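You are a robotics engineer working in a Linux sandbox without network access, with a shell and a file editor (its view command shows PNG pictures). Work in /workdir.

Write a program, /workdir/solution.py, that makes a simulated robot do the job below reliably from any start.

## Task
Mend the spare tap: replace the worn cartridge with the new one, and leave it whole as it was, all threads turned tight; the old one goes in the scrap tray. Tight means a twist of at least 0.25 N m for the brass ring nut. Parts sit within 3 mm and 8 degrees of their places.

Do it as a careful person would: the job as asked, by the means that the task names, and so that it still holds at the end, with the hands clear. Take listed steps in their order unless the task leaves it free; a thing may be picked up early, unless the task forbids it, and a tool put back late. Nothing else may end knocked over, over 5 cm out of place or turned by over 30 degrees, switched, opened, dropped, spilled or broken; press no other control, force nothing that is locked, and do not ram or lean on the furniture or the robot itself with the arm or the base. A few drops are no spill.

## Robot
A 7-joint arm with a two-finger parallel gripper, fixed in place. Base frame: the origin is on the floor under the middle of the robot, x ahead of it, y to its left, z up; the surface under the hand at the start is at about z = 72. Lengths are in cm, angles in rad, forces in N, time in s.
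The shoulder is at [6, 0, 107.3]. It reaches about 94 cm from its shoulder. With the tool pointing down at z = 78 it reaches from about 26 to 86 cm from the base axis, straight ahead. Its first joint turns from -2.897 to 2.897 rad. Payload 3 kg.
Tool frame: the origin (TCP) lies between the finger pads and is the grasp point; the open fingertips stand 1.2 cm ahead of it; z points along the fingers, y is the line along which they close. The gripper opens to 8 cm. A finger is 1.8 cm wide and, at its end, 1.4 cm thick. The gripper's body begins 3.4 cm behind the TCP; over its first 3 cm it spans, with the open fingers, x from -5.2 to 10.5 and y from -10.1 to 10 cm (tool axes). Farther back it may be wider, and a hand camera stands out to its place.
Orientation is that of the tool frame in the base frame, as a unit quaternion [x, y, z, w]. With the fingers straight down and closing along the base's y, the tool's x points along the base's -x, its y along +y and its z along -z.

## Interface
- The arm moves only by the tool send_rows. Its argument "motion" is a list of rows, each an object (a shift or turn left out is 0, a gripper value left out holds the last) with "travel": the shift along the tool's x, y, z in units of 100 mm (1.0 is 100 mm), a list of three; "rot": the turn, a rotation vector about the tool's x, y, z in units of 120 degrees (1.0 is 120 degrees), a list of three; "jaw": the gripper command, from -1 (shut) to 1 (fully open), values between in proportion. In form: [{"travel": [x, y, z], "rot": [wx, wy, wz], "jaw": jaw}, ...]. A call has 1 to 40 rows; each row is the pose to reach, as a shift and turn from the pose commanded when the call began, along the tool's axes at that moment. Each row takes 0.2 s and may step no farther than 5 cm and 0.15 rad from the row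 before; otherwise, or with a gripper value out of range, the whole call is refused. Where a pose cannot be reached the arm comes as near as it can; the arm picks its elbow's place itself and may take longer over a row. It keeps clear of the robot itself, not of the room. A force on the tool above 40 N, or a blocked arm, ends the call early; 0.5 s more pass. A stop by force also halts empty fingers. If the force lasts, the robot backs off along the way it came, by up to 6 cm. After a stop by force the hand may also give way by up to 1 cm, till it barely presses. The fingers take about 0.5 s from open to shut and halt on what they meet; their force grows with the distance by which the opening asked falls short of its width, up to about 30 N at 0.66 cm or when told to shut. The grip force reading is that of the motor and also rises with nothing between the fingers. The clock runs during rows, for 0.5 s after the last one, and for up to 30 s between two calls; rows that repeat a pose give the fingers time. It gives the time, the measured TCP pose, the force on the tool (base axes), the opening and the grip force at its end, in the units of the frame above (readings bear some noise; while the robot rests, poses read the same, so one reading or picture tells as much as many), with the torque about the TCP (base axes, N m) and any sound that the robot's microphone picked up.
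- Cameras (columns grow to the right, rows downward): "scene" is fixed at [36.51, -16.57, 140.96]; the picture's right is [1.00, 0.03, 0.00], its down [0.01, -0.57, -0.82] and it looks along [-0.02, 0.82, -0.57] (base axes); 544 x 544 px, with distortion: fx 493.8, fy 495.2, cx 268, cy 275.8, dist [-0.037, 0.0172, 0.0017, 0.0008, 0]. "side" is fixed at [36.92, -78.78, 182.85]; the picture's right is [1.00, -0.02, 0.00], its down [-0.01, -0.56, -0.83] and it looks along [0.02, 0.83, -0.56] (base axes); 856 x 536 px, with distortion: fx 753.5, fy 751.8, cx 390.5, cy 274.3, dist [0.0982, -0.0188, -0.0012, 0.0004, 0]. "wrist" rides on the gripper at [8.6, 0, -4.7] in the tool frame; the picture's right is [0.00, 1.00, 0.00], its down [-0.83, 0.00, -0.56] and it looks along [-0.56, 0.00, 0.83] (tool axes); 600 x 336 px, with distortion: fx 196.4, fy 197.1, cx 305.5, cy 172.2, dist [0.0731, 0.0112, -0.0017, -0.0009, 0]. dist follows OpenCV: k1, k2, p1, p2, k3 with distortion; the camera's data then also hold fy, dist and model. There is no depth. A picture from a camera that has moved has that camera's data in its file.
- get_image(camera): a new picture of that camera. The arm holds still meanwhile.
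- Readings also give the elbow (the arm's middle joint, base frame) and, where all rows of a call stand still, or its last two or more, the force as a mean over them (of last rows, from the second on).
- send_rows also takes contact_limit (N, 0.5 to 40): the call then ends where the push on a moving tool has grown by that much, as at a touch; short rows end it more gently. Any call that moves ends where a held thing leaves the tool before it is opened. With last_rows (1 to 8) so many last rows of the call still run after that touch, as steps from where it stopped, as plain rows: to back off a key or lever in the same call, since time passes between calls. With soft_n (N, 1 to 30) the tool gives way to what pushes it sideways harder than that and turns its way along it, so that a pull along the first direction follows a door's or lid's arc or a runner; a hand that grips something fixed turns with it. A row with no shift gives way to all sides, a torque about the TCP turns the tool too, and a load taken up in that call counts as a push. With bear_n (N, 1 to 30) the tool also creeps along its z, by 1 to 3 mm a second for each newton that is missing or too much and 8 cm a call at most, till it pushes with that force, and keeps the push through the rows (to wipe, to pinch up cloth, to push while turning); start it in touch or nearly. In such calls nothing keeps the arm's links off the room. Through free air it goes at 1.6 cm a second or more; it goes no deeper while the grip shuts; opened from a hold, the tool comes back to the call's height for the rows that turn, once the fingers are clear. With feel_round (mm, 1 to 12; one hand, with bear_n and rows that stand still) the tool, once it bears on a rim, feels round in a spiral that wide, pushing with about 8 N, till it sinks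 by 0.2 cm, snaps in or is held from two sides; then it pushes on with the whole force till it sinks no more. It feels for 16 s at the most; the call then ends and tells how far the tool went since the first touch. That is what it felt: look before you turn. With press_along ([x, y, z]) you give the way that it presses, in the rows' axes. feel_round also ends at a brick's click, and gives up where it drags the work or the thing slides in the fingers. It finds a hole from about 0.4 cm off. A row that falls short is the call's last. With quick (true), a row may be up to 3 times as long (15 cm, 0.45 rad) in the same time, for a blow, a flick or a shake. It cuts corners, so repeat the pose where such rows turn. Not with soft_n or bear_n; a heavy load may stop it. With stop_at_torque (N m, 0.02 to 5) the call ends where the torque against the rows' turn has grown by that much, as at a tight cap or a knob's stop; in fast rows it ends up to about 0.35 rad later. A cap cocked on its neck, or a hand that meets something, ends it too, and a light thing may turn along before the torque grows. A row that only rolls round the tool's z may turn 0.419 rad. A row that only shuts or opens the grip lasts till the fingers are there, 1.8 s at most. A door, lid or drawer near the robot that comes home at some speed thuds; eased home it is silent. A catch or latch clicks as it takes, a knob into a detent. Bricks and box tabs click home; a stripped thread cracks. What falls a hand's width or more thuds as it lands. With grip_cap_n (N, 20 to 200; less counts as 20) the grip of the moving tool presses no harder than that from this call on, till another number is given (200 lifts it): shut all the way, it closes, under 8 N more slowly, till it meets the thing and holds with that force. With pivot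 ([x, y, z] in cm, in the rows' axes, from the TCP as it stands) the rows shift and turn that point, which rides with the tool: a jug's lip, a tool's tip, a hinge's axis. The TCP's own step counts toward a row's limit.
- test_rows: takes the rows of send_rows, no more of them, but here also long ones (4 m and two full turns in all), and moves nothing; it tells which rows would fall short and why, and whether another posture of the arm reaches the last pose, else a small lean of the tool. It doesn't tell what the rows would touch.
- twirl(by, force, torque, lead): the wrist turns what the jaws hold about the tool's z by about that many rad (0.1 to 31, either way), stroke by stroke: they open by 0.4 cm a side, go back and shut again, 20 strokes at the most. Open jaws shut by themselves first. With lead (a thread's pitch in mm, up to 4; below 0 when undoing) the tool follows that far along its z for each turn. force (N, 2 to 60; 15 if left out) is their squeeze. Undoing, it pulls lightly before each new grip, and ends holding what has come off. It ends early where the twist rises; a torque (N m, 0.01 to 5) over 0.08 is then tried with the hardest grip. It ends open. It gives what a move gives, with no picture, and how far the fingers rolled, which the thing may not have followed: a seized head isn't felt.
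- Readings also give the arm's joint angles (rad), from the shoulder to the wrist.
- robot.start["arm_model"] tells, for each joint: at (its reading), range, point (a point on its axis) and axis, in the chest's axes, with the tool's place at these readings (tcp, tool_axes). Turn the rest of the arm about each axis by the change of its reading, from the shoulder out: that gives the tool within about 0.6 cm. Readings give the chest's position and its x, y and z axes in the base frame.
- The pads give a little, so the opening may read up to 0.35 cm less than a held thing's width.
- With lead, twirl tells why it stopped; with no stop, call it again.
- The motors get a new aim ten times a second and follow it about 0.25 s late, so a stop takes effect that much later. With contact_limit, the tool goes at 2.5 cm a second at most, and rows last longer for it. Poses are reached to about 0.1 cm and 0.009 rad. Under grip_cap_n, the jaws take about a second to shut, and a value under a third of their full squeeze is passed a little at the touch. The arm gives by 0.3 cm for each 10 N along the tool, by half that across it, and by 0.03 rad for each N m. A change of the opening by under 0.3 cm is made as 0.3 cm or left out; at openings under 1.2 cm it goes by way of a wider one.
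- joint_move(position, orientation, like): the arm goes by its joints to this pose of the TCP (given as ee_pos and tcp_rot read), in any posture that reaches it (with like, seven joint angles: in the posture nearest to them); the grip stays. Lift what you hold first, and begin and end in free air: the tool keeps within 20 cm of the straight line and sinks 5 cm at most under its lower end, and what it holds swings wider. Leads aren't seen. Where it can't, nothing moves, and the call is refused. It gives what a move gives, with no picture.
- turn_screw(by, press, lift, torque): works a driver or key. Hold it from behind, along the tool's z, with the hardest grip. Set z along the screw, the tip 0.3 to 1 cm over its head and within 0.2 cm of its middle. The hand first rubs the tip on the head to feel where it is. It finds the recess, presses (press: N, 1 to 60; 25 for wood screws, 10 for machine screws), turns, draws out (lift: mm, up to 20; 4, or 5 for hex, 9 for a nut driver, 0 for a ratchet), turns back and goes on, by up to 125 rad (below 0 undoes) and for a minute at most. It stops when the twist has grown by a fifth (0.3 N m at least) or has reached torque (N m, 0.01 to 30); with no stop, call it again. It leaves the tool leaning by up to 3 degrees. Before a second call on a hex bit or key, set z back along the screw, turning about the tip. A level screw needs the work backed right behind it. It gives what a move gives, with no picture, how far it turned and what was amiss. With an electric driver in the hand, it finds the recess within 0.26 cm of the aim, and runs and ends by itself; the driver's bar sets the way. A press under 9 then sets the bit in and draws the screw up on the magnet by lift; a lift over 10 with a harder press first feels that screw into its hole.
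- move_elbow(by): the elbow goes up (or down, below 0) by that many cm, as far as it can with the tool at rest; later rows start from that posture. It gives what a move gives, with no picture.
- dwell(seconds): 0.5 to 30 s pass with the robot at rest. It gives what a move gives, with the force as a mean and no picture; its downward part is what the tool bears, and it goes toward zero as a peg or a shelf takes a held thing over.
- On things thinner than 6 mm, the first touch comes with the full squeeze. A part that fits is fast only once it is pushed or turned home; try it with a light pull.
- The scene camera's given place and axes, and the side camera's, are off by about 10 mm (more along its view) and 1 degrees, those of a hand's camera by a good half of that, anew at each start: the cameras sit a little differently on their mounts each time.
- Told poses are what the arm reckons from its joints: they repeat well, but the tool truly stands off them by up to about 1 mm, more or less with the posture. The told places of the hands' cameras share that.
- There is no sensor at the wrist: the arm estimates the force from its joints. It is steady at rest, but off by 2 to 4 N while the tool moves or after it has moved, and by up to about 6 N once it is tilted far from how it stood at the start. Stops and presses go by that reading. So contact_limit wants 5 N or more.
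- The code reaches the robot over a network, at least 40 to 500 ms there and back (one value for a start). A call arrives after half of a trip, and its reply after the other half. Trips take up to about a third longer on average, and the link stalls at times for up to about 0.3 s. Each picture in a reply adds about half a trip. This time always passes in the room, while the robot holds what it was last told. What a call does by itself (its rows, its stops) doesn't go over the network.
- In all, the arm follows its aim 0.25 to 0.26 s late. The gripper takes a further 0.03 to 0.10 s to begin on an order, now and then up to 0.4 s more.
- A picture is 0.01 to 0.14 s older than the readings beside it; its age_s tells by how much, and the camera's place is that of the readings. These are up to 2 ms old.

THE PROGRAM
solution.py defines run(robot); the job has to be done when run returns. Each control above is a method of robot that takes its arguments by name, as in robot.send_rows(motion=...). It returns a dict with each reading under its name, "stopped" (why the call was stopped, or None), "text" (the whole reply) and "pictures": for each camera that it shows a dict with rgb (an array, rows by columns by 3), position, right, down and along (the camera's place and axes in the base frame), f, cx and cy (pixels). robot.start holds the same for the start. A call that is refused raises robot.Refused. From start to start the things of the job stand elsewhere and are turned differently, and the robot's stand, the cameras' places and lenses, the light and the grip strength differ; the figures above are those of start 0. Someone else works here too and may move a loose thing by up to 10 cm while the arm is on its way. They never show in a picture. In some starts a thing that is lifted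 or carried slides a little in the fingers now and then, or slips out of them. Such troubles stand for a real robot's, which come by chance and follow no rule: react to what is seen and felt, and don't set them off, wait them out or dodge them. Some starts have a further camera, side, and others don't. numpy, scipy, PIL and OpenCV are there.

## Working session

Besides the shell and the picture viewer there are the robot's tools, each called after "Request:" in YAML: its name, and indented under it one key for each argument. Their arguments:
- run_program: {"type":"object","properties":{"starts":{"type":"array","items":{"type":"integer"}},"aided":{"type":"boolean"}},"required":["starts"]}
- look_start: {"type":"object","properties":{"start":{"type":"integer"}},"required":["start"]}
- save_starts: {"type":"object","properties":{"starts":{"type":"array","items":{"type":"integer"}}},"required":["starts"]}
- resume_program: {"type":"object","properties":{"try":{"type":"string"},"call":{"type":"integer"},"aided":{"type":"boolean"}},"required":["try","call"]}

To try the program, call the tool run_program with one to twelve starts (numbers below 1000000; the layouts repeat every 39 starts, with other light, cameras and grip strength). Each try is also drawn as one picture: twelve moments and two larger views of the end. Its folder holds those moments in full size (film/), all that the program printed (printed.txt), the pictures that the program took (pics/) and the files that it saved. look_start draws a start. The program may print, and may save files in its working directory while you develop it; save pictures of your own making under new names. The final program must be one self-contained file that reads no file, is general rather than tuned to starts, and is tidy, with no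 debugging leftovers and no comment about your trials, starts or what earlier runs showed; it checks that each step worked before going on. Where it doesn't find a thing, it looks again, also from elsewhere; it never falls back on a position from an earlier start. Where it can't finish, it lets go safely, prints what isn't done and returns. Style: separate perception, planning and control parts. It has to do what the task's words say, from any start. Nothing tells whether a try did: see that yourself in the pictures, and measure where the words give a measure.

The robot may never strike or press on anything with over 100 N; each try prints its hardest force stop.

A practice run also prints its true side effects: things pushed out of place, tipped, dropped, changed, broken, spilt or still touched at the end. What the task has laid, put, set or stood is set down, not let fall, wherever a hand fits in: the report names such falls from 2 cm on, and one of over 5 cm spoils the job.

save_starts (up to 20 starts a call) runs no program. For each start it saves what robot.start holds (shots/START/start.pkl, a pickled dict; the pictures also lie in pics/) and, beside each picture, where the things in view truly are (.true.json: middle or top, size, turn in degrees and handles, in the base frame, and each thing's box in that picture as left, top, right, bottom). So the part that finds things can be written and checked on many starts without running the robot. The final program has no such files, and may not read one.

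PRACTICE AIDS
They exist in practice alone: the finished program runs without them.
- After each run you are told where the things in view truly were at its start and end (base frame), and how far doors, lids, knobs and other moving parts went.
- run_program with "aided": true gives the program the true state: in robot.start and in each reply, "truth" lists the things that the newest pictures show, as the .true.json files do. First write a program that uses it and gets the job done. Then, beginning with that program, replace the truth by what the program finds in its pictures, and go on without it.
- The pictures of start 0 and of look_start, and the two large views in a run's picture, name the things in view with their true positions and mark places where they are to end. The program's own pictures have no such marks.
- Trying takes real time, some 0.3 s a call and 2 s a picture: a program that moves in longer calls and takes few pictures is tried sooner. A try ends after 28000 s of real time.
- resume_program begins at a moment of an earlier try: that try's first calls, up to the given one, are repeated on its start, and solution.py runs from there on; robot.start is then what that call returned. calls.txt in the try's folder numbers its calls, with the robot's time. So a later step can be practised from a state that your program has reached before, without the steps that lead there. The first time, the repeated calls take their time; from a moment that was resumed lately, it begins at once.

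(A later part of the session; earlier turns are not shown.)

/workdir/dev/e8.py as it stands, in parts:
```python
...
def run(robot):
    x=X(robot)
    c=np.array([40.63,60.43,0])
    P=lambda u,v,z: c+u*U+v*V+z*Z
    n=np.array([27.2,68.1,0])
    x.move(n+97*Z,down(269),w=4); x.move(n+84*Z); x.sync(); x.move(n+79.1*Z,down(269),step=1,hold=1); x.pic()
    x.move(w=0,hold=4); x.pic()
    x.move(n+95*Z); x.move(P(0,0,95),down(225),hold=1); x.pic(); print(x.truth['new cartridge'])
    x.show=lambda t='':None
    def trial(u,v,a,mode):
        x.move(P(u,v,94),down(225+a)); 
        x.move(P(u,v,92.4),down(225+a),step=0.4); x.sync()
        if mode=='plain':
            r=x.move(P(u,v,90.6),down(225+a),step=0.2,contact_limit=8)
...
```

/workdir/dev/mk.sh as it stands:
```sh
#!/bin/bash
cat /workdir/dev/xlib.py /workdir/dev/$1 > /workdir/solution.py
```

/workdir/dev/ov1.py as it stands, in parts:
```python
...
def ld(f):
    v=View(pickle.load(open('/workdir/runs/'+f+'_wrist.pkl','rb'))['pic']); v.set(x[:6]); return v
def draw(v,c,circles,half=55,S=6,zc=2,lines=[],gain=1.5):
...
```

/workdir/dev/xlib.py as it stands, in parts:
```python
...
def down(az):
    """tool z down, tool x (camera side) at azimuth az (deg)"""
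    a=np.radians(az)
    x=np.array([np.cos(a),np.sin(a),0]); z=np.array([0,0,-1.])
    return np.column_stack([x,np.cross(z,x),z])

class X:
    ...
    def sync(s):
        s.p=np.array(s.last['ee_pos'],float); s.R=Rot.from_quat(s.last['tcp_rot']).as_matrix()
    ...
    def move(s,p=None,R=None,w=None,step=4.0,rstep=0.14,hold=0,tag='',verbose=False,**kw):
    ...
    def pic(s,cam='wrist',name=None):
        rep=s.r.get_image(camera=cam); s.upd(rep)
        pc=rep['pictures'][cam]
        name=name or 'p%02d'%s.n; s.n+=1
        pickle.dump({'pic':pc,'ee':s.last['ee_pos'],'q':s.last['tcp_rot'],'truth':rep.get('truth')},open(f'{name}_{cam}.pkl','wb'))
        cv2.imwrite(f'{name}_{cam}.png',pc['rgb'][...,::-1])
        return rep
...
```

View /workdir/v/m.png

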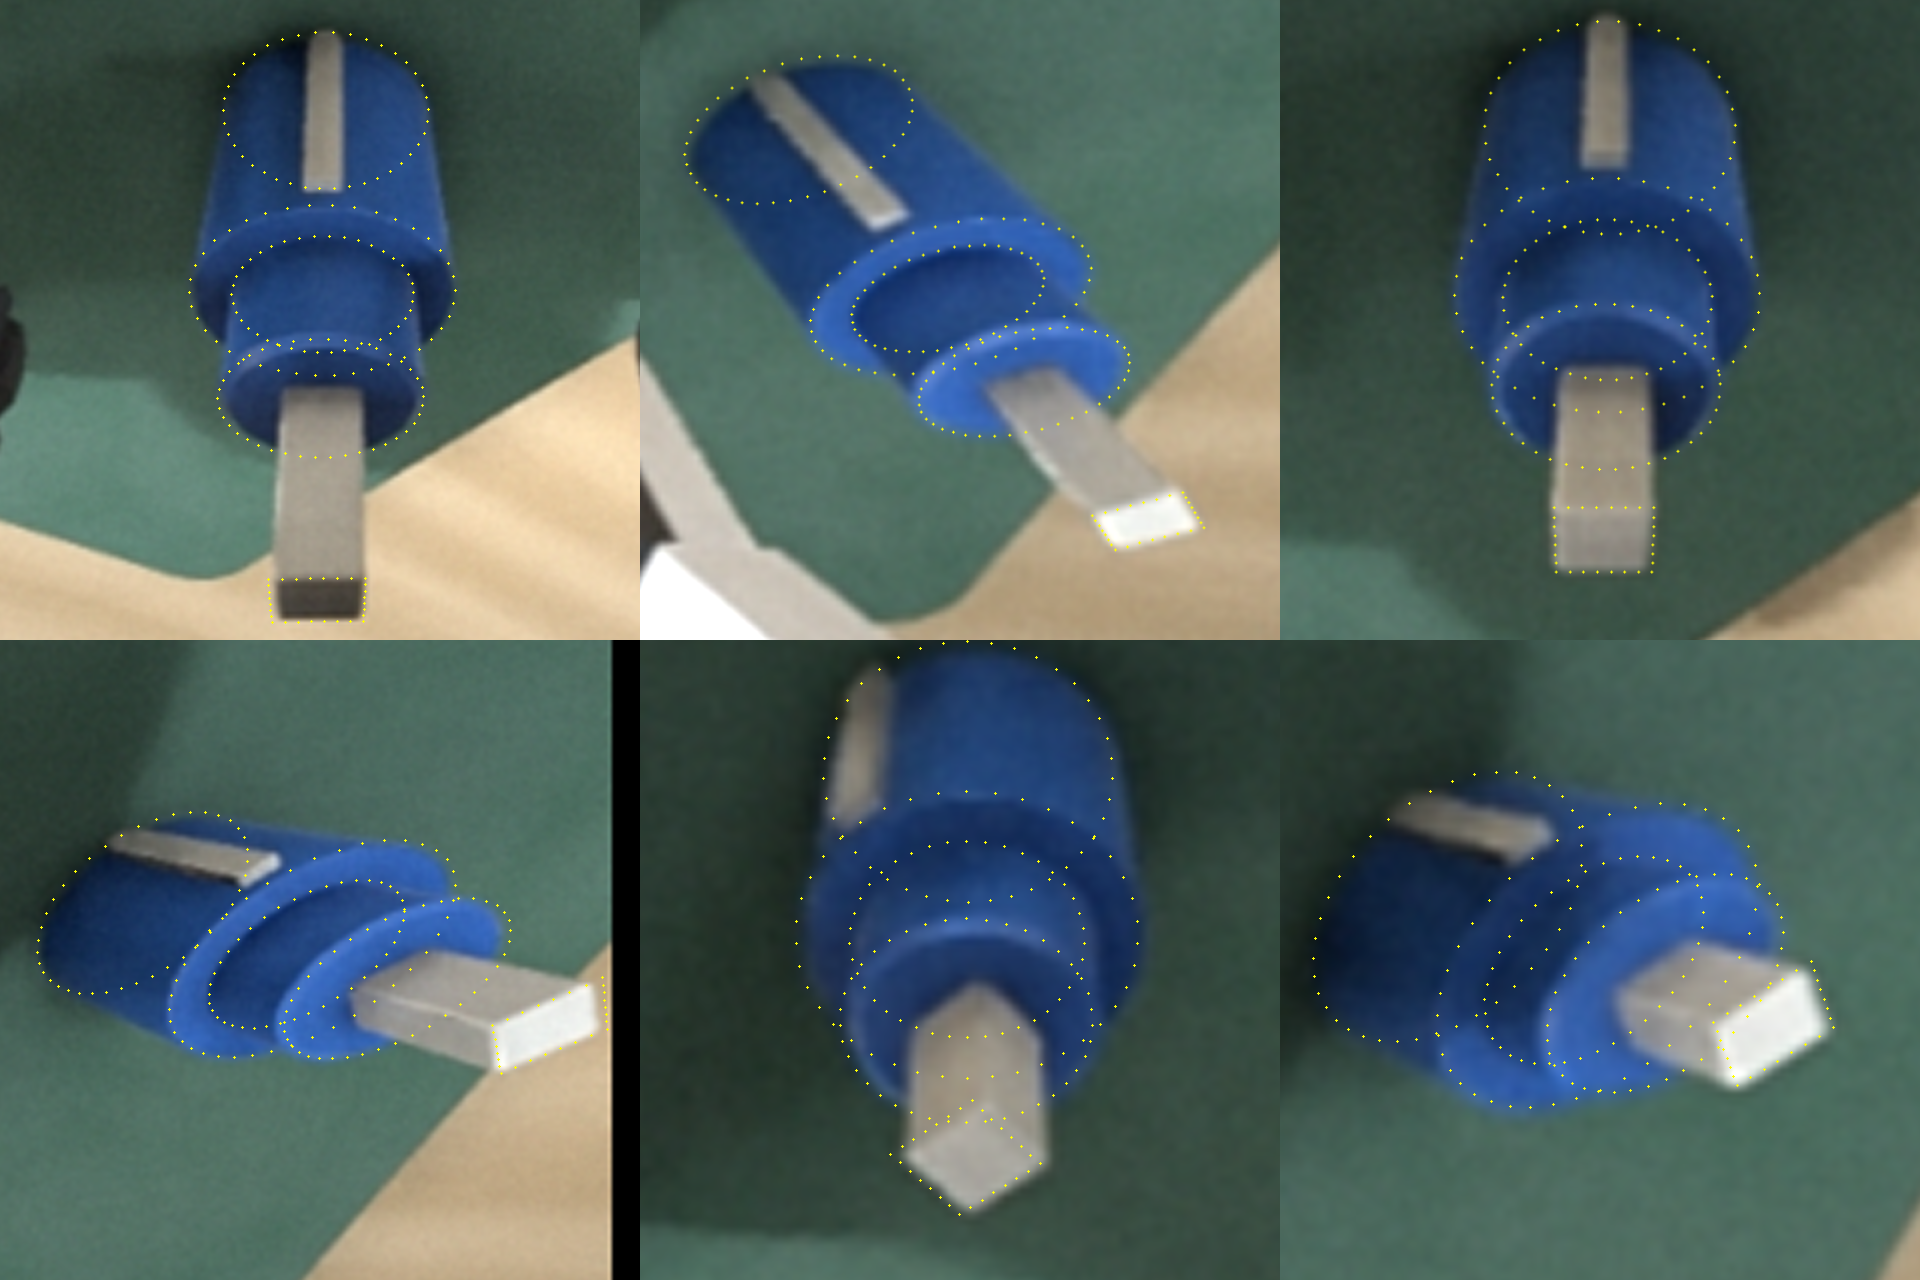

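```bash
cd /workdir/dev; cat > ov2.py <<'E'
from ov1 import *
U=np.array([1,-1,0])/2**.5; V=np.array([1,1,0])/2**.5
t=np.array([40.74,60.48,0])
nut=[(2.45,0),(2.45,1.9),(1.3,1.9)]; dome=[(2.75,0),(2.75,2.0),(2.2,2.6),(1.35,2.6)]; hub=[(2.2,0),(2.2,3.4),(2.0,3.6)]
H=[(2*U+s*1.3*V+3.3*Z,9.5*U+s*1.1*V+4.3*Z) for s in(1,-1)]
ims=[draw(ld('005_start0/p05'),t+84.3*Z,nut,70,5,1),draw(ld('006_start0/p02'),np.array([11.08,62.1,72]),nut,40,8,1),draw(ld('005_start0/p04'),t+84.3*Z,nut,50,6,1),
 draw(ld('004_start0/p15'),t+84.25*Z,dome,70,5,1),draw(ld('005_start0/p02'),np.array([18.08,54.9,72]),dome,45,7,1),draw(ld('004_start0/p14'),t+84.25*Z,dome,50,6,1),
 draw(ld('003_start0/p06'),t+86.85*Z,hub,60,5,2,H),draw(ld('003_start0/p07'),t+86.85*Z,hub,60,5,2,H),draw(ld('004_start0/p12'),np.array([26.6,46.3,72]),hub,60,5,2,H)]
ims=[cv2.resize(i,(600,600)) for i in ims]
cv2.imwrite('../v/m.png',np.vstack([np.hstack(ims[i:i+3]) for i in(0,3,6)]))
E
python3 ov2.py
```

```text
(no output)
```

View /workdir/v/m.png

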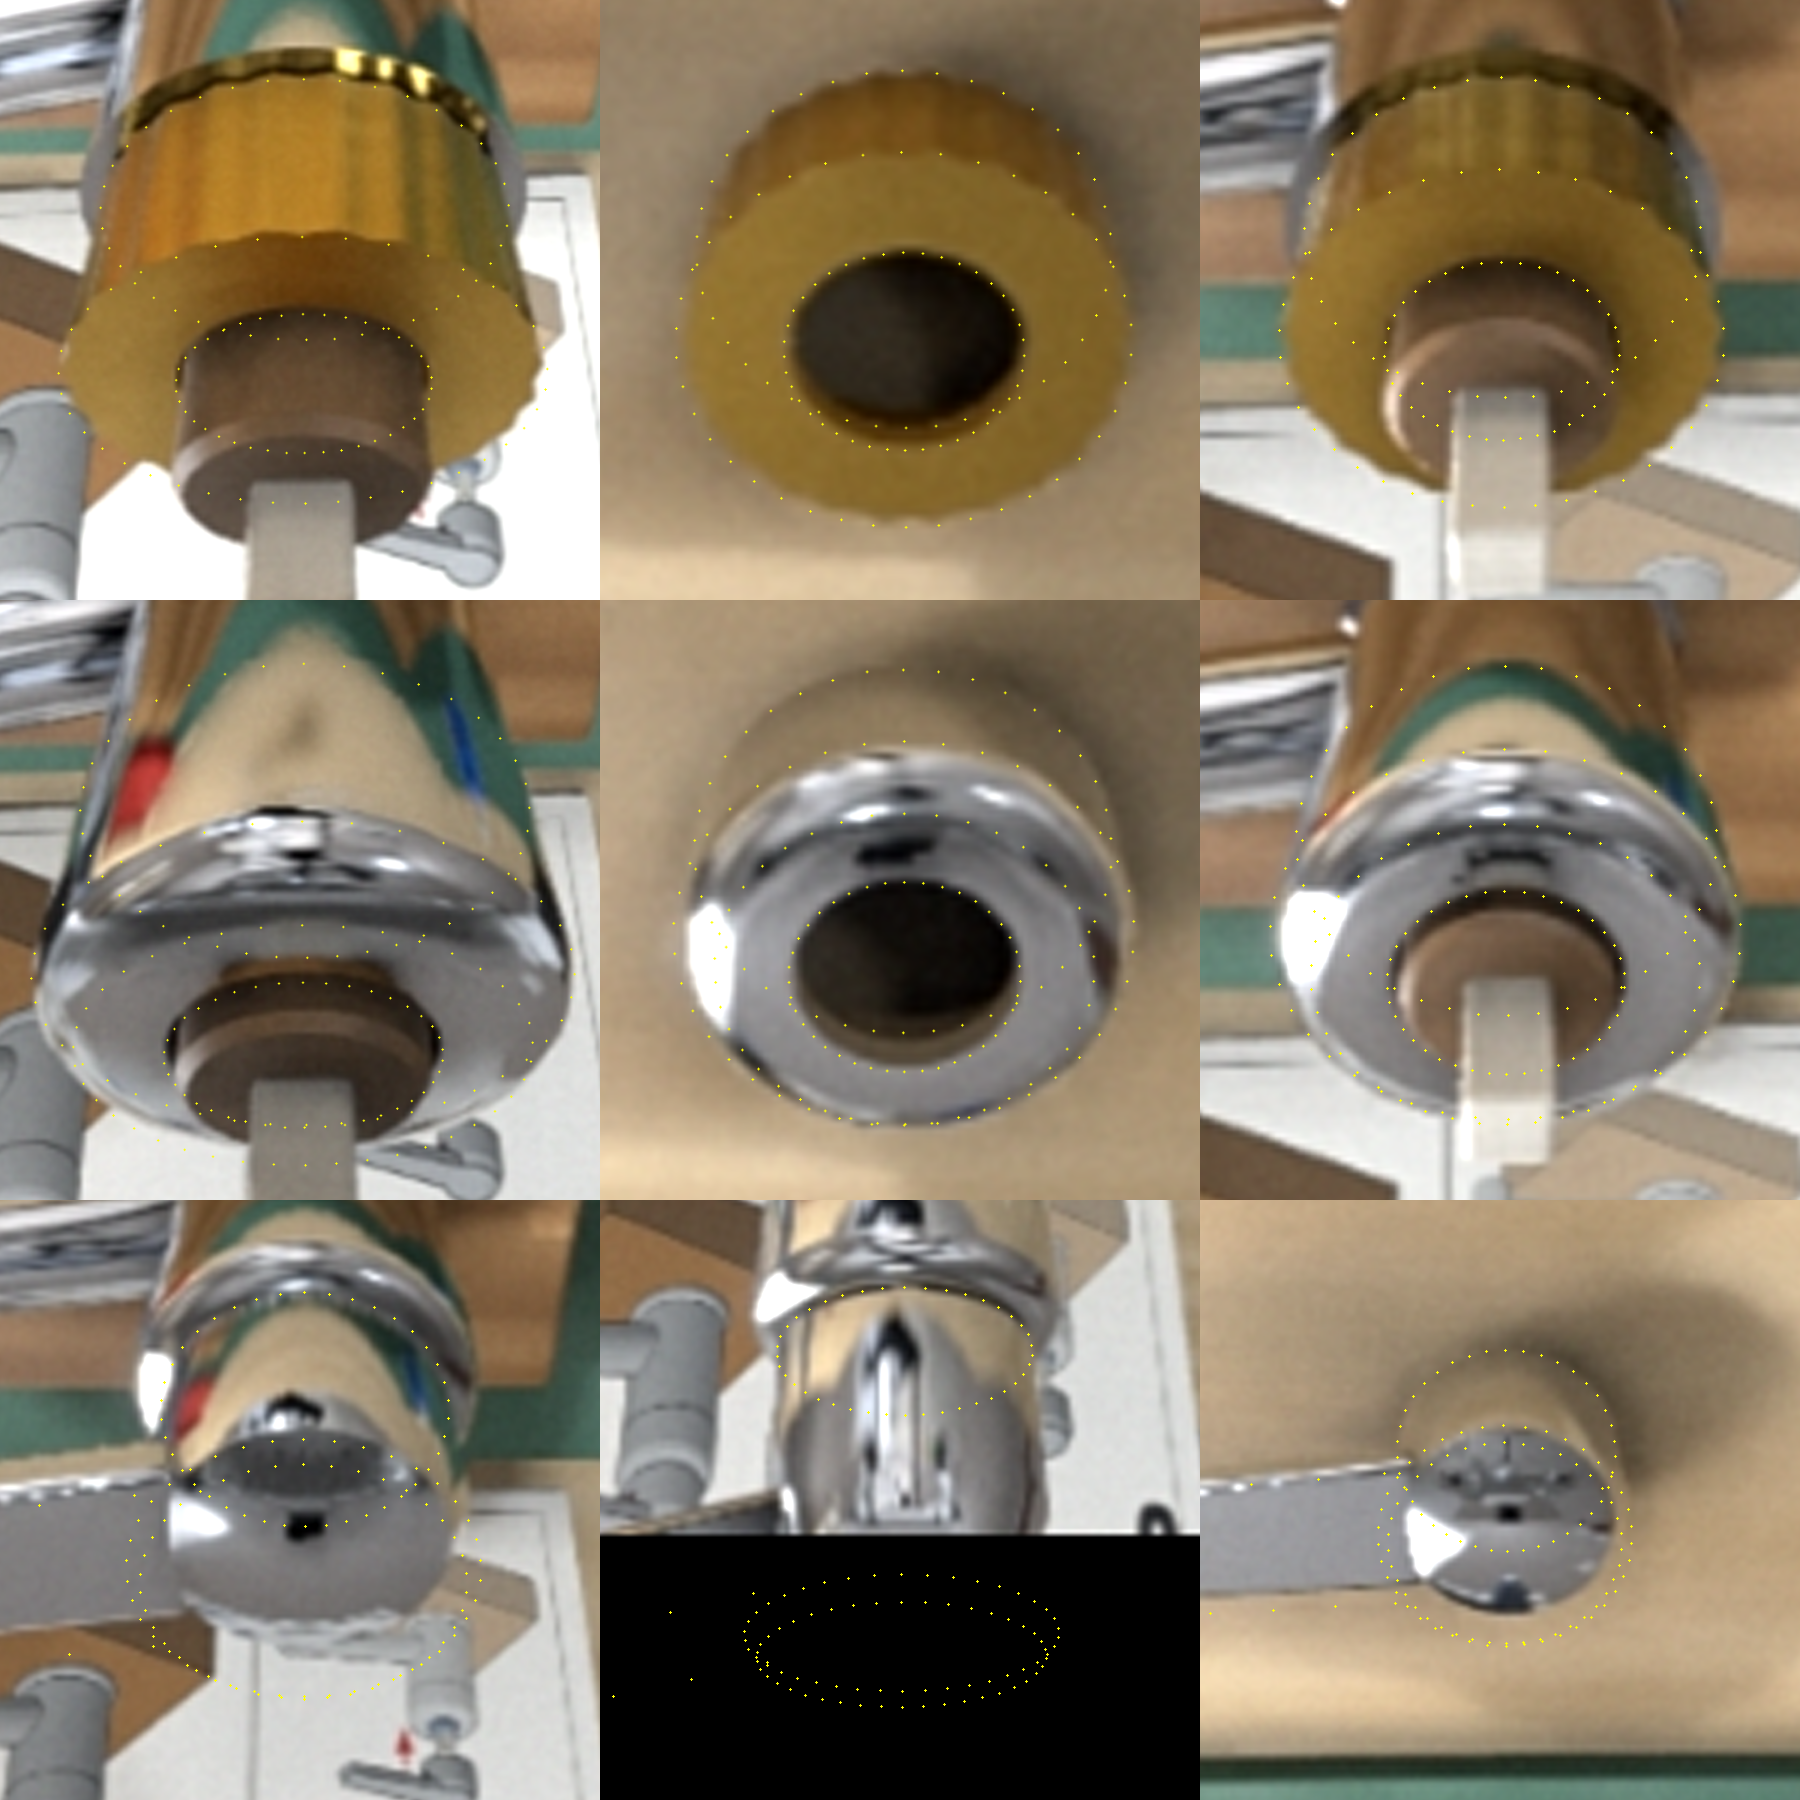

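```bash
cd /workdir/dev; sed -i 's/n+79.1\*Z/n+79.4*Z/; s/92\.4/92.7/; s/91\.9/92.2/g; s/91\.3/91.6/; s/91\.2/91.5/; s/90\.6/90.9/' e8.py; ./mk.sh e8.py
```

```text
(no output)
```

Request:
resume_program:
  try: "runs/007_start0"
  call: 117
  aided: true

```text
start 0: the program ran to its end; ended at 402 s after 113 calls; force stops 0; side effects: tap cartridge is still touched; picture: runs/011_start0/film.png
truly, at the start (base frame, cm): new cartridge middle [27.2, 68.1, 76.5], turned -5.0 degrees; chrome dome middle [40.7, 60.5, 85.5], turned -45.0 degrees; chrome lever middle [43.5, 57.6, 89.0], turned -45.0 degrees; scrap tray top [51.6, 41.0, 73.4], turned -45.0 degrees
truly, at the end (base frame, cm): new cartridge middle [40.5, 60.2, 90.4], turned -45.0 degrees; brass ring nut middle [11.0, 62.1, 73.0], turned -45.0 degrees; chrome dome middle [18.0, 54.9, 73.3], turned -45.0 degrees; chrome lever middle [29.4, 43.4, 74.2], turned -45.0 degrees; worn cartridge middle [51.5, 41.2, 76.9], turned -44.0 degrees; scrap tray top [51.6, 41.0, 73.4], turned -45.0 degrees; spare tap middle [44.4, 56.8, 79.3], turned -45.0 degrees; green work board middle [42.1, 59.0, 72.5], turned -45.0 degrees; tap leaflet middle [65.8, 69.1, 85.3], turned -43.0 degrees; scrap tray middle [51.6, 41.0, 74.1], turned -45.0 degrees
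g 30.1 stop  []
 t 252.9 p [40.63, 60.39, 95.01] cmd [40.63 60.43 95.  ] az -134.8 F [-0.3, 1.7, 0.7] T [-0.26, -0.07, -0.1] w 0.84 g 30.2 stop  []
{'name': 'new cartridge', 'centre': [40.6, 60.4, 92.1], 'size': [3.5, 3.7, 6.9], 'yaw': -46.0, 'tilt': 0, 'foot_top_z': [88.6, 95.6]}
rigid aim (0, -0.1, 0) at u 0.01 v -0.11 z 91.61 stop False Fuvz -0.2 0.8 1.5 [40.6, 60.4, 88.7] -47.0 0
rigid aim (0, 0, 0) at u -0.03 v -0.03 z 91.64 stop False Fuvz -0.6 1.0 3.5 [40.6, 60.5, 88.7] -46.0 0
rigid aim (0, -0.2, 0) at u 0.03 v -0.21 z 91.85 stop False Fuvz -0.8 0.6 6.7 [40.5, 60.3, 88.9] -46.0 1
rigid aim (0, 0.1, 0) at u 0.03 v 0.07 z 91.82 stop False Fuvz 0.4 -0.1 5.3 [40.7, 60.5, 88.9] -46.0 0
rigid aim (0, -0.3, 0) at u 0.02 v -0.28 z 91.85 stop False Fuvz -2.3 0.6 7.9 [40.5, 60.3, 88.9] -45.0 0
rigid aim (0.1, -0.1, 0) at u 0.08 v -0.14 z 91.60 stop False Fuvz -1.3 3.2 2.5 [40.6, 60.3, 88.7] -46.0 0
rigid aim (-0.1, -0.1, 0) at u -0.04 v -0.06 z 91.77 stop False Fuvz 1.4 1.4 5.6 [40.5, 60.4, 88.8] -45.0 0
rigid aim (0.2, -0.1, 0) at u 0.13 v -0.08 z 91.78 stop False Fuvz -1.6 1.6 4.6 [40.7, 60.3, 88.9] -45.0 0
rigid aim (-0.2, -0.1, 0) at u -0.09 v -0.09 z 91.76 stop False Fuvz 2.2 1.1 5.1 [40.5, 60.5, 88.9] -46.0 0
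rigid aim (0, -0.1, 3) at u -0.01 v -0.16 z 91.85 stop False Fuvz -0.1 1.1 5.9 [40.5, 60.4, 88.9] -42.0 0
rigid aim (0, -0.1, -3) at u -0.03 v -0.14 z 91.86 stop False Fuvz -0.4 2.0 6.7 [40.5, 60.4, 88.9] -48.0 0
rigid aim (0, -0.1, 6) at u -0.08 v -0.16 z 91.85 stop False Fuvz 0.2 0.9 6.0 [40.4, 60.4, 88.9] -39.0 1
rigid aim (0, -0.1, -6) at u 0.03 v -0.13 z 91.64 stop False Fuvz 1.1 1.4 1.9 [40.6, 60.3, 88.7] -51.0 0
rigid aim (0, -0.1, 10) at u -0.02 v -0.13 z 91.86 stop False Fuvz -0.5 -0.2 6.9 [40.5, 60.4, 88.9] -35.0 1
rigid aim (0, -0.1, -10) at u -0.06 v -0.07 z 91.83 stop False Fuvz 0.1 1.3 5.1 [40.5, 60.5, 88.9] -55.0 0
soft aim (0, 0.1, 0) at u -0.02 v 0.08 z 91.71 stop False Fuvz -0.4 1.7 -0.1 [40.6, 60.5, 88.8] -45.0 1
soft aim (0, -0.3, 0) at u -0.02 v -0.25 z 91.85 stop False Fuvz 0.6 1.8 2.8 [40.4, 60.3, 88.9] -45.0 0
soft aim (0.2, -0.1, 0) at u 0.12 v -0.08 z 91.53 stop False Fuvz -1.7 0.6 2.8 [40.6, 60.3, 88.6] -45.0 0
soft aim (-0.2, -0.1, 0) at u -0.05 v -0.08 z 91.51 stop False Fuvz -0.1 0.9 0.5 [40.5, 60.4, 88.6] -45.0 0
plain aim (0, 0.1, 0) at u -0.00 v 0.04 z 91.78 stop True Fuvz -0.5 0.9 2.4 [40.7, 60.5, 88.9] -45.0 0
plain aim (0, -0.3, 0) at u 0.01 v -0.21 z 91.84 stop True Fuvz 0.7 -0.3 2.0 [40.5, 60.3, 88.9] -45.0 1
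```

```bash
cd /workdir/dev; cat > e9.py <<'E'
U=np.array([1,-1,0])/2**.5; V=np.array([1,1,0])/2**.5; Z=np.array([0,0,1.])
def run(robot):
    x=X(robot)
    c=np.array([40.58,60.38,0])
    P=lambda u,v,z: c+u*U+v*V+z*Z
    x.show=lambda t='':None
    def trial(u,v,a,fr=4):
        x.move(P(u,v,94),down(225+a)); 
        x.move(P(u,v,92.1),down(225+a),step=0.4); x.sync()
        t0=x.last['time_s']
        r=x.move(hold=3,bear_n=8,feel_round=fr)
        m=np.array(x.last['ee_pos'])-c
        F=np.array(x.last['ft_force'])
        t=x.truth['new cartridge']
        print('aim',(u,v,a),'dt %.0f at u %.2f v %.2f z %.2f'%(x.last['time_s']-t0,m@U,m@V,m[2]),'az %.1f'%np.degrees(np.arctan2(x.R[1,0],x.R[0,0])),'Fuvz %.1f %.1f %.1f'%(F@U,F@V,F[2]),t['centre'],t['yaw'],t['tilt'],[t for t in r['text'].split('\n')[7:] if not t.startswith(('joint','elbow','chest','mean'))])
        x.move(np.r_[x.p[:2],93],step=1)
    for v in [0,0.15,-0.15,0.3,-0.3]: trial(0,v,0)
    for u in [0.2,-0.3]: trial(u,0,0)
    for a in [3,-3,6,-6,10,-10]: trial(0,0,a)
    x.pic()
E
./mk.sh e9.py; sed -n 118,128p ../runs/011_start0/calls.txt
```

```text
118 243.4 s send_rows
119 244.8 s send_rows
120 246.7 s send_rows
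121 246.8 s get_image
122 248.8 s send_rows
123 248.9 s get_image
124 250.6 s send_rows
125 252.9 s send_rows
126 253.0 s get_image
127 254.0 s send_rows
128 255.4 s send_rows
```

Request:
resume_program:
  try: "runs/011_start0"
  call: 126
  aided: true

```text
start 0: the program ran to its end; ended at 439 s after 53 calls; force stops 0; side effects: tap cartridge is still touched; picture: runs/012_start0/film.png
truly, at the start (base frame, cm): new cartridge middle [27.2, 68.1, 76.5], turned -5.0 degrees; chrome dome middle [40.7, 60.5, 85.5], turned -45.0 degrees; chrome lever middle [43.5, 57.6, 89.0], turned -45.0 degrees; scrap tray top [51.6, 41.0, 73.4], turned -45.0 degrees
truly, at the end (base frame, cm): new cartridge middle [40.4, 60.3, 90.2], turned -50.0 degrees; brass ring nut middle [11.0, 62.1, 73.0], turned -45.0 degrees; chrome dome middle [18.0, 54.9, 73.3], turned -45.0 degrees; chrome lever middle [29.4, 43.4, 74.2], turned -45.0 degrees; worn cartridge middle [51.5, 41.2, 76.9], turned -44.0 degrees; scrap tray top [51.6, 41.0, 73.4], turned -45.0 degrees; spare tap middle [44.3, 56.8, 79.3], turned -44.0 degrees; green work board middle [42.1, 59.1, 72.5], turned -45.0 degrees; tap leaflet middle [65.8, 69.1, 85.3], turned -43.0 degrees; scrap tray middle [51.6, 41.0, 74.1], turned -45.0 degrees
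5.7] -44.0 1 ['grasp_force: 30.4', 'the tool went since the first touch: [0.07, 0.1, -3.25]', 'stopped in row 4: it sank and bears again, or is held from two sides; the commanded pose is now the measured one']
aim (0.2, 0, 0) dt 6 at u -0.08 v -0.12 z 88.51 az -134.8 Fuvz -1.5 0.8 1.9 [40.5, 60.4, 85.7] -45.0 0 ['grasp_force: 30.3', 'the tool went since the first touch: [-0.29, 0.07, -3.37]', 'stopped in row 4: it sank and bears again, or is held from two sides; the commanded pose is now the measured one']
aim (-0.3, 0, 0) dt 5 at u -0.08 v -0.11 z 88.51 az -134.7 Fuvz -0.5 1.9 2.5 [40.5, 60.4, 85.7] -45.0 1 ['grasp_force: 29.9', 'the tool went since the first touch: [0.03, -0.2, -3.27]', 'stopped in row 4: it sank and bears again, or is held from two sides; the commanded pose is now the measured one']
aim (0, 0, 3) dt 6 at u -0.00 v -0.20 z 88.52 az -132.5 Fuvz -1.1 3.7 2.4 [40.4, 60.3, 85.7] -42.0 1 ['grasp_force: 29.9', 'the tool went since the first touch: [-0.11, -0.16, 0.01]', 'stopped in row 4: it sank and bears again, or is held from two sides; the commanded pose is now the measured one']
aim (0, 0, -3) dt 9 at u 0.03 v -0.17 z 88.50 az -136.9 Fuvz -0.4 1.5 0.3 [40.5, 60.3, 85.7] -47.0 1 ['grasp_force: 30.2', 'the tool went since the first touch: [-0.08, -0.13, 0.03]', 'stopped in row 4: it sank and bears again, or is held from two sides; the commanded pose is now the measured one']
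aim (0, 0, 6) dt 5 at u -0.11 v -0.08 z 88.52 az -130.6 Fuvz 1.2 1.2 2.5 [40.4, 60.4, 85.7] -41.0 0 ['grasp_force: 30.4', 'the tool went since the first touch: [-0.16, 0.04, -3.19]', 'stopped in row 4: it sank and bears again, or is held from two sides; the commanded pose is now the measured one']
aim (0, 0, -6) dt 5 at u 0.02 v -0.06 z 88.52 az -139.1 Fuvz -0.2 0.8 2.6 [40.5, 60.3, 85.7] -49.0 0 ['grasp_force: 30.3', 'the tool went since the first touch: [-0.02, -0.03, -2.93]', 'stopped in row 4: it sank and bears again, or is held from two sides; the commanded pose is now the measured one']
aim (0, 0, 10) dt 17 at u 0.04 v 0.19 z 91.77 az -125.3 Fuvz -2.8 -8.4 8.9 [40.6, 60.5, 88.9] -35.0 2 ['grasp_force: 29.7', 'the tool went since the first touch: [0.16, 0.06, 0.03]']
aim (0, 0, -10) dt 17 at u -0.15 v -0.25 z 91.30 az -141.4 Fuvz 0.0 1.4 2.7 [40.4, 60.3, 88.5] -50.0 2 ['grasp_force: 30.0', 'the tool went since the first touch: [-0.61, -0.04, -0.59]', 'stopped in row 4: it sank and bears again, or is held from two sides; the commanded pose is now the measured one']
```

```bash
cat /workdir/runs/012_start0/printed.txt
```

```text
aim (0, 0, 0) dt 19 at u -0.11 v -0.08 z 88.52 az -133.6 Fuvz 1.2 -0.2 10.0 [40.5, 60.4, 85.7] -43.0 1 ['grasp_force: 30.4', 'the tool went since the first touch: [-0.18, -0.03, -0.02]']
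aim (0, 0.15, 0) dt 19 at u -0.11 v -0.09 z 88.52 az -132.1 Fuvz -0.1 -1.1 8.0 [40.5, 60.4, 85.7] -42.0 0 ['grasp_force: 30.2', 'the tool went since the first touch: [-0.17, 0.01, -0.02]']
aim (0, -0.15, 0) dt 8 at u -0.13 v -0.08 z 88.55 az -134.4 Fuvz -0.1 1.8 2.7 [40.4, 60.4, 85.7] -44.0 1 ['grasp_force: 30.3', 'the tool went since the first touch: [0.03, 0.12, -3.24]', 'stopped in row 4: it sank and bears again, or is held from two sides; the commanded pose is now the measured one']
aim (0, 0.3, 0) dt 6 at u -0.08 v -0.05 z 88.56 az -134.8 Fuvz -0.8 1.3 3.1 [40.5, 60.4, 85.7] -44.0 1 ['grasp_force: 30.1', 'the tool went since the first touch: [-0.26, -0.18, -3.37]', 'stopped in row 4: it sank and bears again, or is held from two sides; the commanded pose is now the measured one']
aim (0, -0.3, 0) dt 8 at u -0.08 v -0.09 z 88.51 az -134.4 Fuvz -0.2 1.8 1.2 [40.5, 60.4, 85.7] -44.0 1 ['grasp_force: 30.4', 'the tool went since the first touch: [0.07, 0.1, -3.25]', 'stopped in row 4: it sank and bears again, or is held from two sides; the commanded pose is now the measured one']
aim (0.2, 0, 0) dt 6 at u -0.08 v -0.12 z 88.51 az -134.8 Fuvz -1.5 0.8 1.9 [40.5, 60.4, 85.7] -45.0 0 ['grasp_force: 30.3', 'the tool went since the first touch: [-0.29, 0.07, -3.37]', 'stopped in row 4: it sank and bears again, or is held from two sides; the commanded pose is now the measured one']
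aim (-0.3, 0, 0) dt 5 at u -0.08 v -0.11 z 88.51 az -134.7 Fuvz -0.5 1.9 2.5 [40.5, 60.4, 85.7] -45.0 1 ['grasp_force: 29.9', 'the tool went since the first touch: [0.03, -0.2, -3.27]', 'stopped in row 4: it sank and bears again, or is held from two sides; the commanded pose is now the measured one']
aim (0, 0, 3) dt 6 at u -0.00 v -0.20 z 88.52 az -132.5 Fuvz -1.1 3.7 2.4 [40.4, 60.3, 85.7] -42.0 1 ['grasp_force: 29.9', 'the tool went since the first touch: [-0.11, -0.16, 0.01]', 'stopped in row 4: it sank and bears again, or is held from two sides; the commanded pose is now the measured one']
aim (0, 0, -3) dt 9 at u 0.03 v -0.17 z 88.50 az -136.9 Fuvz -0.4 1.5 0.3 [40.5, 60.3, 85.7] -47.0 1 ['grasp_force: 30.2', 'the tool went since the first touch: [-0.08, -0.13, 0.03]', 'stopped in row 4: it sank and bears again, or is held from two sides; the commanded pose is now the measured one']
aim (0, 0, 6) dt 5 at u -0.11 v -0.08 z 88.52 az -130.6 Fuvz 1.2 1.2 2.5 [40.4, 60.4, 85.7] -41.0 0 ['grasp_force: 30.4', 'the tool went since the first touch: [-0.16, 0.04, -3.19]', 'stopped in row 4: it sank and bears again, or is held from two sides; the commanded pose is now the measured one']
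aim (0, 0, -6) dt 5 at u 0.02 v -0.06 z 88.52 az -139.1 Fuvz -0.2 0.8 2.6 [40.5, 60.3, 85.7] -49.0 0 ['grasp_force: 30.3', 'the tool went since the first touch: [-0.02, -0.03, -2.93]', 'stopped in row 4: it sank and bears again, or is held from two sides; the commanded pose is now the measured one']
aim (0, 0, 10) dt 17 at u 0.04 v 0.19 z 91.77 az -125.3 Fuvz -2.8 -8.4 8.9 [40.6, 60.5, 88.9] -35.0 2 ['grasp_force: 29.7', 'the tool went since the first touch: [0.16, 0.06, 0.03]']
aim (0, 0, -10) dt 17 at u -0.15 v -0.25 z 91.30 az -141.4 Fuvz 0.0 1.4 2.7 [40.4, 60.3, 88.5] -50.0 2 ['grasp_force: 30.0', 'the tool went since the first touch: [-0.61, -0.04, -0.59]', 'stopped in row 4: it sank and bears again, or is held from two sides; the commanded pose is now the measured one']
```

```bash
cd /workdir/dev; cat > e10.py <<'E'
U=np.array([1,-1,0])/2**.5; V=np.array([1,1,0])/2**.5; Z=np.array([0,0,1.])
def run(robot):
    x=X(robot)
    c=np.array([40.65,60.45,0])
    P=lambda u,v,z: c+u*U+v*V+z*Z
    x.show=lambda t='':None
    x.move(P(0,0,86.0),down(200),w=7); x.move(P(0,0,86.0),down(330),hold=1)
    x.move(w=0,hold=3)
    def step(a):
        x.move(R=down(a),hold=2)
        R=Rot.from_quat(x.last['tcp_rot']).as_matrix(); t=x.truth
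        print(a,'az %.1f'%(np.degrees(np.arctan2(R[1,0],R[0,0]))%360),'Tz',x.last['wrist_torque'][2],'F',x.last['ft_force'],'nut',t['brass ring nut']['yaw'],'tap',t['spare tap']['yaw'],x.last['stopped'],[t for t in x.last['text'].split('\n')[7:] if not t.startswith(('joint','elbow','chest','mean'))])
    a=330
    while a>125:
        a-=20 if a>200 else 4
        step(a); x.r.get_image(camera='wrist') if 0 else None
        if abs(x.last['wrist_torque'][2])>0.9: break
    x.pic(); print(x.truth['brass ring nut'],x.truth['spare tap'])
    for k in range(10):
        a+=1 if k<5 else 4
        step(a)
E
./mk.sh e10.py
```

```text
(no output)
```

Request:
resume_program:
  try: "runs/007_start0"
  call: 161
  aided: true

```text
start 0: the program ran to its end; ended at 411 s after 38 calls; force stops 0; side effects: tap nut is still touched; picture: runs/013_start0/film.png
truly, at the start (base frame, cm): new cartridge middle [27.2, 68.1, 76.5], turned -5.0 degrees; chrome dome middle [40.7, 60.5, 85.5], turned -45.0 degrees; chrome lever middle [43.5, 57.6, 89.0], turned -45.0 degrees; scrap tray top [51.6, 41.0, 73.4], turned -45.0 degrees
truly, at the end (base frame, cm): new cartridge middle [40.6, 60.4, 85.7], turned -45.0 degrees; brass ring nut middle [40.6, 60.5, 85.2], turned -145.0 degrees; chrome dome middle [18.0, 54.9, 73.3], turned -45.0 degrees; chrome lever middle [29.4, 43.4, 74.2], turned -45.0 degrees; worn cartridge middle [51.5, 41.2, 76.9], turned -44.0 degrees; scrap tray top [51.6, 41.0, 73.4], turned -45.0 degrees; spare tap middle [44.3, 56.8, 79.3], turned -45.0 degrees; green work board middle [42.1, 59.0, 72.5], turned -45.0 degrees; scrap tray middle [51.6, 41.0, 74.1], turned -45.0 degrees; tap leaflet middle [65.8, 69.1,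 85.3], turned -43.0 degrees
p_force: 30.0']
178 az 177.9 Tz -0.04 F [4.1, 1.2, 1.5] nut -129.0 tap -45.0 None ['grasp_force: 29.8']
174 az 174.0 Tz -0.22 F [1.2, 1.7, 0.3] nut -133.0 tap -45.0 None ['grasp_force: 29.6']
170 az 170.2 Tz -0.2 F [-1.4, -2.3, 1.8] nut -137.0 tap -45.0 None ['grasp_force: 29.7']
166 az 165.9 Tz -0.13 F [1.8, 2.2, 1.5] nut -141.0 tap -45.0 None ['grasp_force: 30.0']
162 az 162.2 Tz -0.21 F [-1.8, -0.7, 2.6] nut -145.0 tap -45.0 None ['grasp_force: 29.7']
158 az 157.9 Tz -0.11 F [0.6, 0.7, -1.4] nut -149.0 tap -45.0 None ['grasp_force: 29.9']
154 az 154.0 Tz -0.15 F [2.5, 2.2, -4.9] nut -153.0 tap -45.0 None ['grasp_force: 30.2']
150 az 150.0 Tz -0.14 F [0.7, 2.4, -6.2] nut -157.0 tap -45.0 None ['grasp_force: 29.9']
146 az 146.3 Tz 0.02 F [0.8, -0.4, -3.9] nut -161.0 tap -45.0 None ['grasp_force: 30.2']
142 az 142.7 Tz 0.1 F [-1.2, 0.1, -1.8] nut -164.0 tap -45.0 None ['grasp_force: 29.8']
138 az 138.8 Tz 0.3 F [-1.4, 0.0, -1.5] nut -168.0 tap -45.0 None ['grasp_force: 30.0']
134 az 135.1 Tz 0.25 F [1.7, 1.9, -3.5] nut -169.0 tap -45.0 None ['grasp_force: 30.0']
130 az 130.4 Tz 0.06 F [0.5, 2.0, -1.5] nut -169.0 tap -45.0 None ['grasp_force: 29.9']
126 az 126.5 Tz 0.06 F [-0.8, 1.1, 0.9] nut -169.0 tap -45.0 None ['grasp_force: 29.6']
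122 az 122.2 Tz -0.03 F [-0.2, 1.7, -1.3] nut -169.0 tap -45.0 None ['grasp_force: 29.4']
{'name': 'brass ring nut', 'centre': [40.6, 60.5, 85.2], 'size': [4.9, 4.9, 1.9], 'yaw': -169.0, 'tilt': 0, 'foot_top_z': [84.3, 86.2]} {'name': 'spare tap', 'centre': [44.3, 56.8, 79.3], 'size': [23.5, 12.0, 12.6], 'yaw': -45.0, 'tilt': 0, 'foot_top_z': [73.0, 85.6]}
123 az 122.3 Tz -0.45 F [-2.0, 0.2, 0.4] nut -169.0 tap -45.0 None ['grasp_force: 29.6']
124 az 123.4 Tz -0.48 F [1.0, 3.0, -0.7] nut -168.0 tap -45.0 None ['grasp_force: 29.4']
125 az 124.3 Tz -0.48 F [0.0, 1.0, -0.9] nut -168.0 tap -45.0 None ['grasp_force: 29.5']
126 az 125.4 Tz -0.47 F [-1.4, -0.1, 0.2] nut -167.0 tap -45.0 None ['grasp_force: 29.5']
127 az 126.5 Tz -0.38 F [0.8, 2.8, 0.1] nut -166.0 tap -45.0 None ['grasp_force: 29.3']
131 az 130.6 Tz -0.31 F [3.3, 2.9, 0.1] nut -162.0 tap -45.0 None ['grasp_force: 29.3']
135 az 135.0 Tz -0.08 F [0.7, 2.6, 1.6] nut -157.0 tap -45.0 None ['grasp_force: 29.7']
139 az 138.9 Tz -0.06 F [1.2, 2.6, 0.1] nut -153.0 tap -45.0 None ['grasp_force: 29.8']
143 az 142.7 Tz -0.12 F [0.6, -0.3, 2.4] nut -149.0 tap -45.0 None ['grasp_force: 29.9']
147 az 146.8 Tz -0.09 F [1.2, 3.2, 0.3] nut -145.0 tap -45.0 None ['grasp_force: 29.2']
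```

```bash
cat /workdir/runs/013_start0/printed.txt
```

```text
310 az 310.2 Tz 0.01 F [0.1, 1.3, 1.5] nut 4.0 tap -45.0 None ['grasp_force: 29.7']
290 az 290.0 Tz -0.23 F [1.7, 2.7, 1.4] nut -17.0 tap -45.0 None ['grasp_force: 30.0']
270 az 270.0 Tz -0.12 F [1.0, -1.1, 2.0] nut -37.0 tap -45.0 None ['grasp_force: 29.8']
250 az 249.9 Tz -0.17 F [0.9, 1.0, 0.8] nut -57.0 tap -45.0 None ['grasp_force: 30.1']
230 az 230.2 Tz 0.02 F [0.3, 1.3, 1.4] nut -76.0 tap -45.0 None ['grasp_force: 30.0']
210 az 210.0 Tz -0.07 F [2.5, 2.7, 1.2] nut -97.0 tap -45.0 None ['grasp_force: 30.0']
190 az 190.0 Tz -0.11 F [2.5, 1.3, 1.0] nut -117.0 tap -45.0 None ['grasp_force: 29.9']
186 az 185.8 Tz -0.17 F [4.0, 2.7, 0.8] nut -121.0 tap -45.0 None ['grasp_force: 30.1']
182 az 181.8 Tz -0.16 F [3.6, 3.7, 2.3] nut -125.0 tap -45.0 None ['grasp_force: 30.0']
178 az 177.9 Tz -0.04 F [4.1, 1.2, 1.5] nut -129.0 tap -45.0 None ['grasp_force: 29.8']
174 az 174.0 Tz -0.22 F [1.2, 1.7, 0.3] nut -133.0 tap -45.0 None ['grasp_force: 29.6']
170 az 170.2 Tz -0.2 F [-1.4, -2.3, 1.8] nut -137.0 tap -45.0 None ['grasp_force: 29.7']
166 az 165.9 Tz -0.13 F [1.8, 2.2, 1.5] nut -141.0 tap -45.0 None ['grasp_force: 30.0']
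162 az 162.2 Tz -0.21 F [-1.8, -0.7, 2.6] nut -145.0 tap -45.0 None ['grasp_force: 29.7']
158 az 157.9 Tz -0.11 F [0.6, 0.7, -1.4] nut -149.0 tap -45.0 None ['grasp_force: 29.9']
154 az 154.0 Tz -0.15 F [2.5, 2.2, -4.9] nut -153.0 tap -45.0 None ['grasp_force: 30.2']
150 az 150.0 Tz -0.14 F [0.7, 2.4, -6.2] nut -157.0 tap -45.0 None ['grasp_force: 29.9']
146 az 146.3 Tz 0.02 F [0.8, -0.4, -3.9] nut -161.0 tap -45.0 None ['grasp_force: 30.2']
142 az 142.7 Tz 0.1 F [-1.2, 0.1, -1.8] nut -164.0 tap -45.0 None ['grasp_force: 29.8']
138 az 138.8 Tz 0.3 F [-1.4, 0.0, -1.5] nut -168.0 tap -45.0 None ['grasp_force: 30.0']
134 az 135.1 Tz 0.25 F [1.7, 1.9, -3.5] nut -169.0 tap -45.0 None ['grasp_force: 30.0']
130 az 130.4 Tz 0.06 F [0.5, 2.0, -1.5] nut -169.0 tap -45.0 None ['grasp_force: 29.9']
126 az 126.5 Tz 0.06 F [-0.8, 1.1, 0.9] nut -169.0 tap -45.0 None ['grasp_force: 29.6']
122 az 122.2 Tz -0.03 F [-0.2, 1.7, -1.3] nut -169.0 tap -45.0 None ['grasp_force: 29.4']
{'name': 'brass ring nut', 'centre': [40.6, 60.5, 85.2], 'size': [4.9, 4.9, 1.9], 'yaw': -169.0, 'tilt': 0, 'foot_top_z': [84.3, 86.2]} {'name': 'spare tap', 'centre': [44.3, 56.8, 79.3], 'size': [23.5, 12.0, 12.6], 'yaw': -45.0, 'tilt': 0, 'foot_top_z': [73.0, 85.6]}
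123 az 122.3 Tz -0.45 F [-2.0, 0.2, 0.4] nut -169.0 tap -45.0 None ['grasp_force: 29.6']
124 az 123.4 Tz -0.48 F [1.0, 3.0, -0.7] nut -168.0 tap -45.0 None ['grasp_force: 29.4']
125 az 124.3 Tz -0.48 F [0.0, 1.0, -0.9] nut -168.0 tap -45.0 None ['grasp_force: 29.5']
126 az 125.4 Tz -0.47 F [-1.4, -0.1, 0.2] nut -167.0 tap -45.0 None ['grasp_force: 29.5']
127 az 126.5 Tz -0.38 F [0.8, 2.8, 0.1] nut -166.0 tap -45.0 None ['grasp_force: 29.3']
131 az 130.6 Tz -0.31 F [3.3, 2.9, 0.1] nut -162.0 tap -45.0 None ['grasp_force: 29.3']
135 az 135.0 Tz -0.08 F [0.7, 2.6, 1.6] nut -157.0 tap -45.0 None ['grasp_force: 29.7']
139 az 138.9 Tz -0.06 F [1.2, 2.6, 0.1] nut -153.0 tap -45.0 None ['grasp_force: 29.8']
143 az 142.7 Tz -0.12 F [0.6, -0.3, 2.4] nut -149.0 tap -45.0 None ['grasp_force: 29.9']
147 az 146.8 Tz -0.09 F [1.2, 3.2, 0.3] nut -145.0 tap -45.0 None ['grasp_force: 29.2']
```

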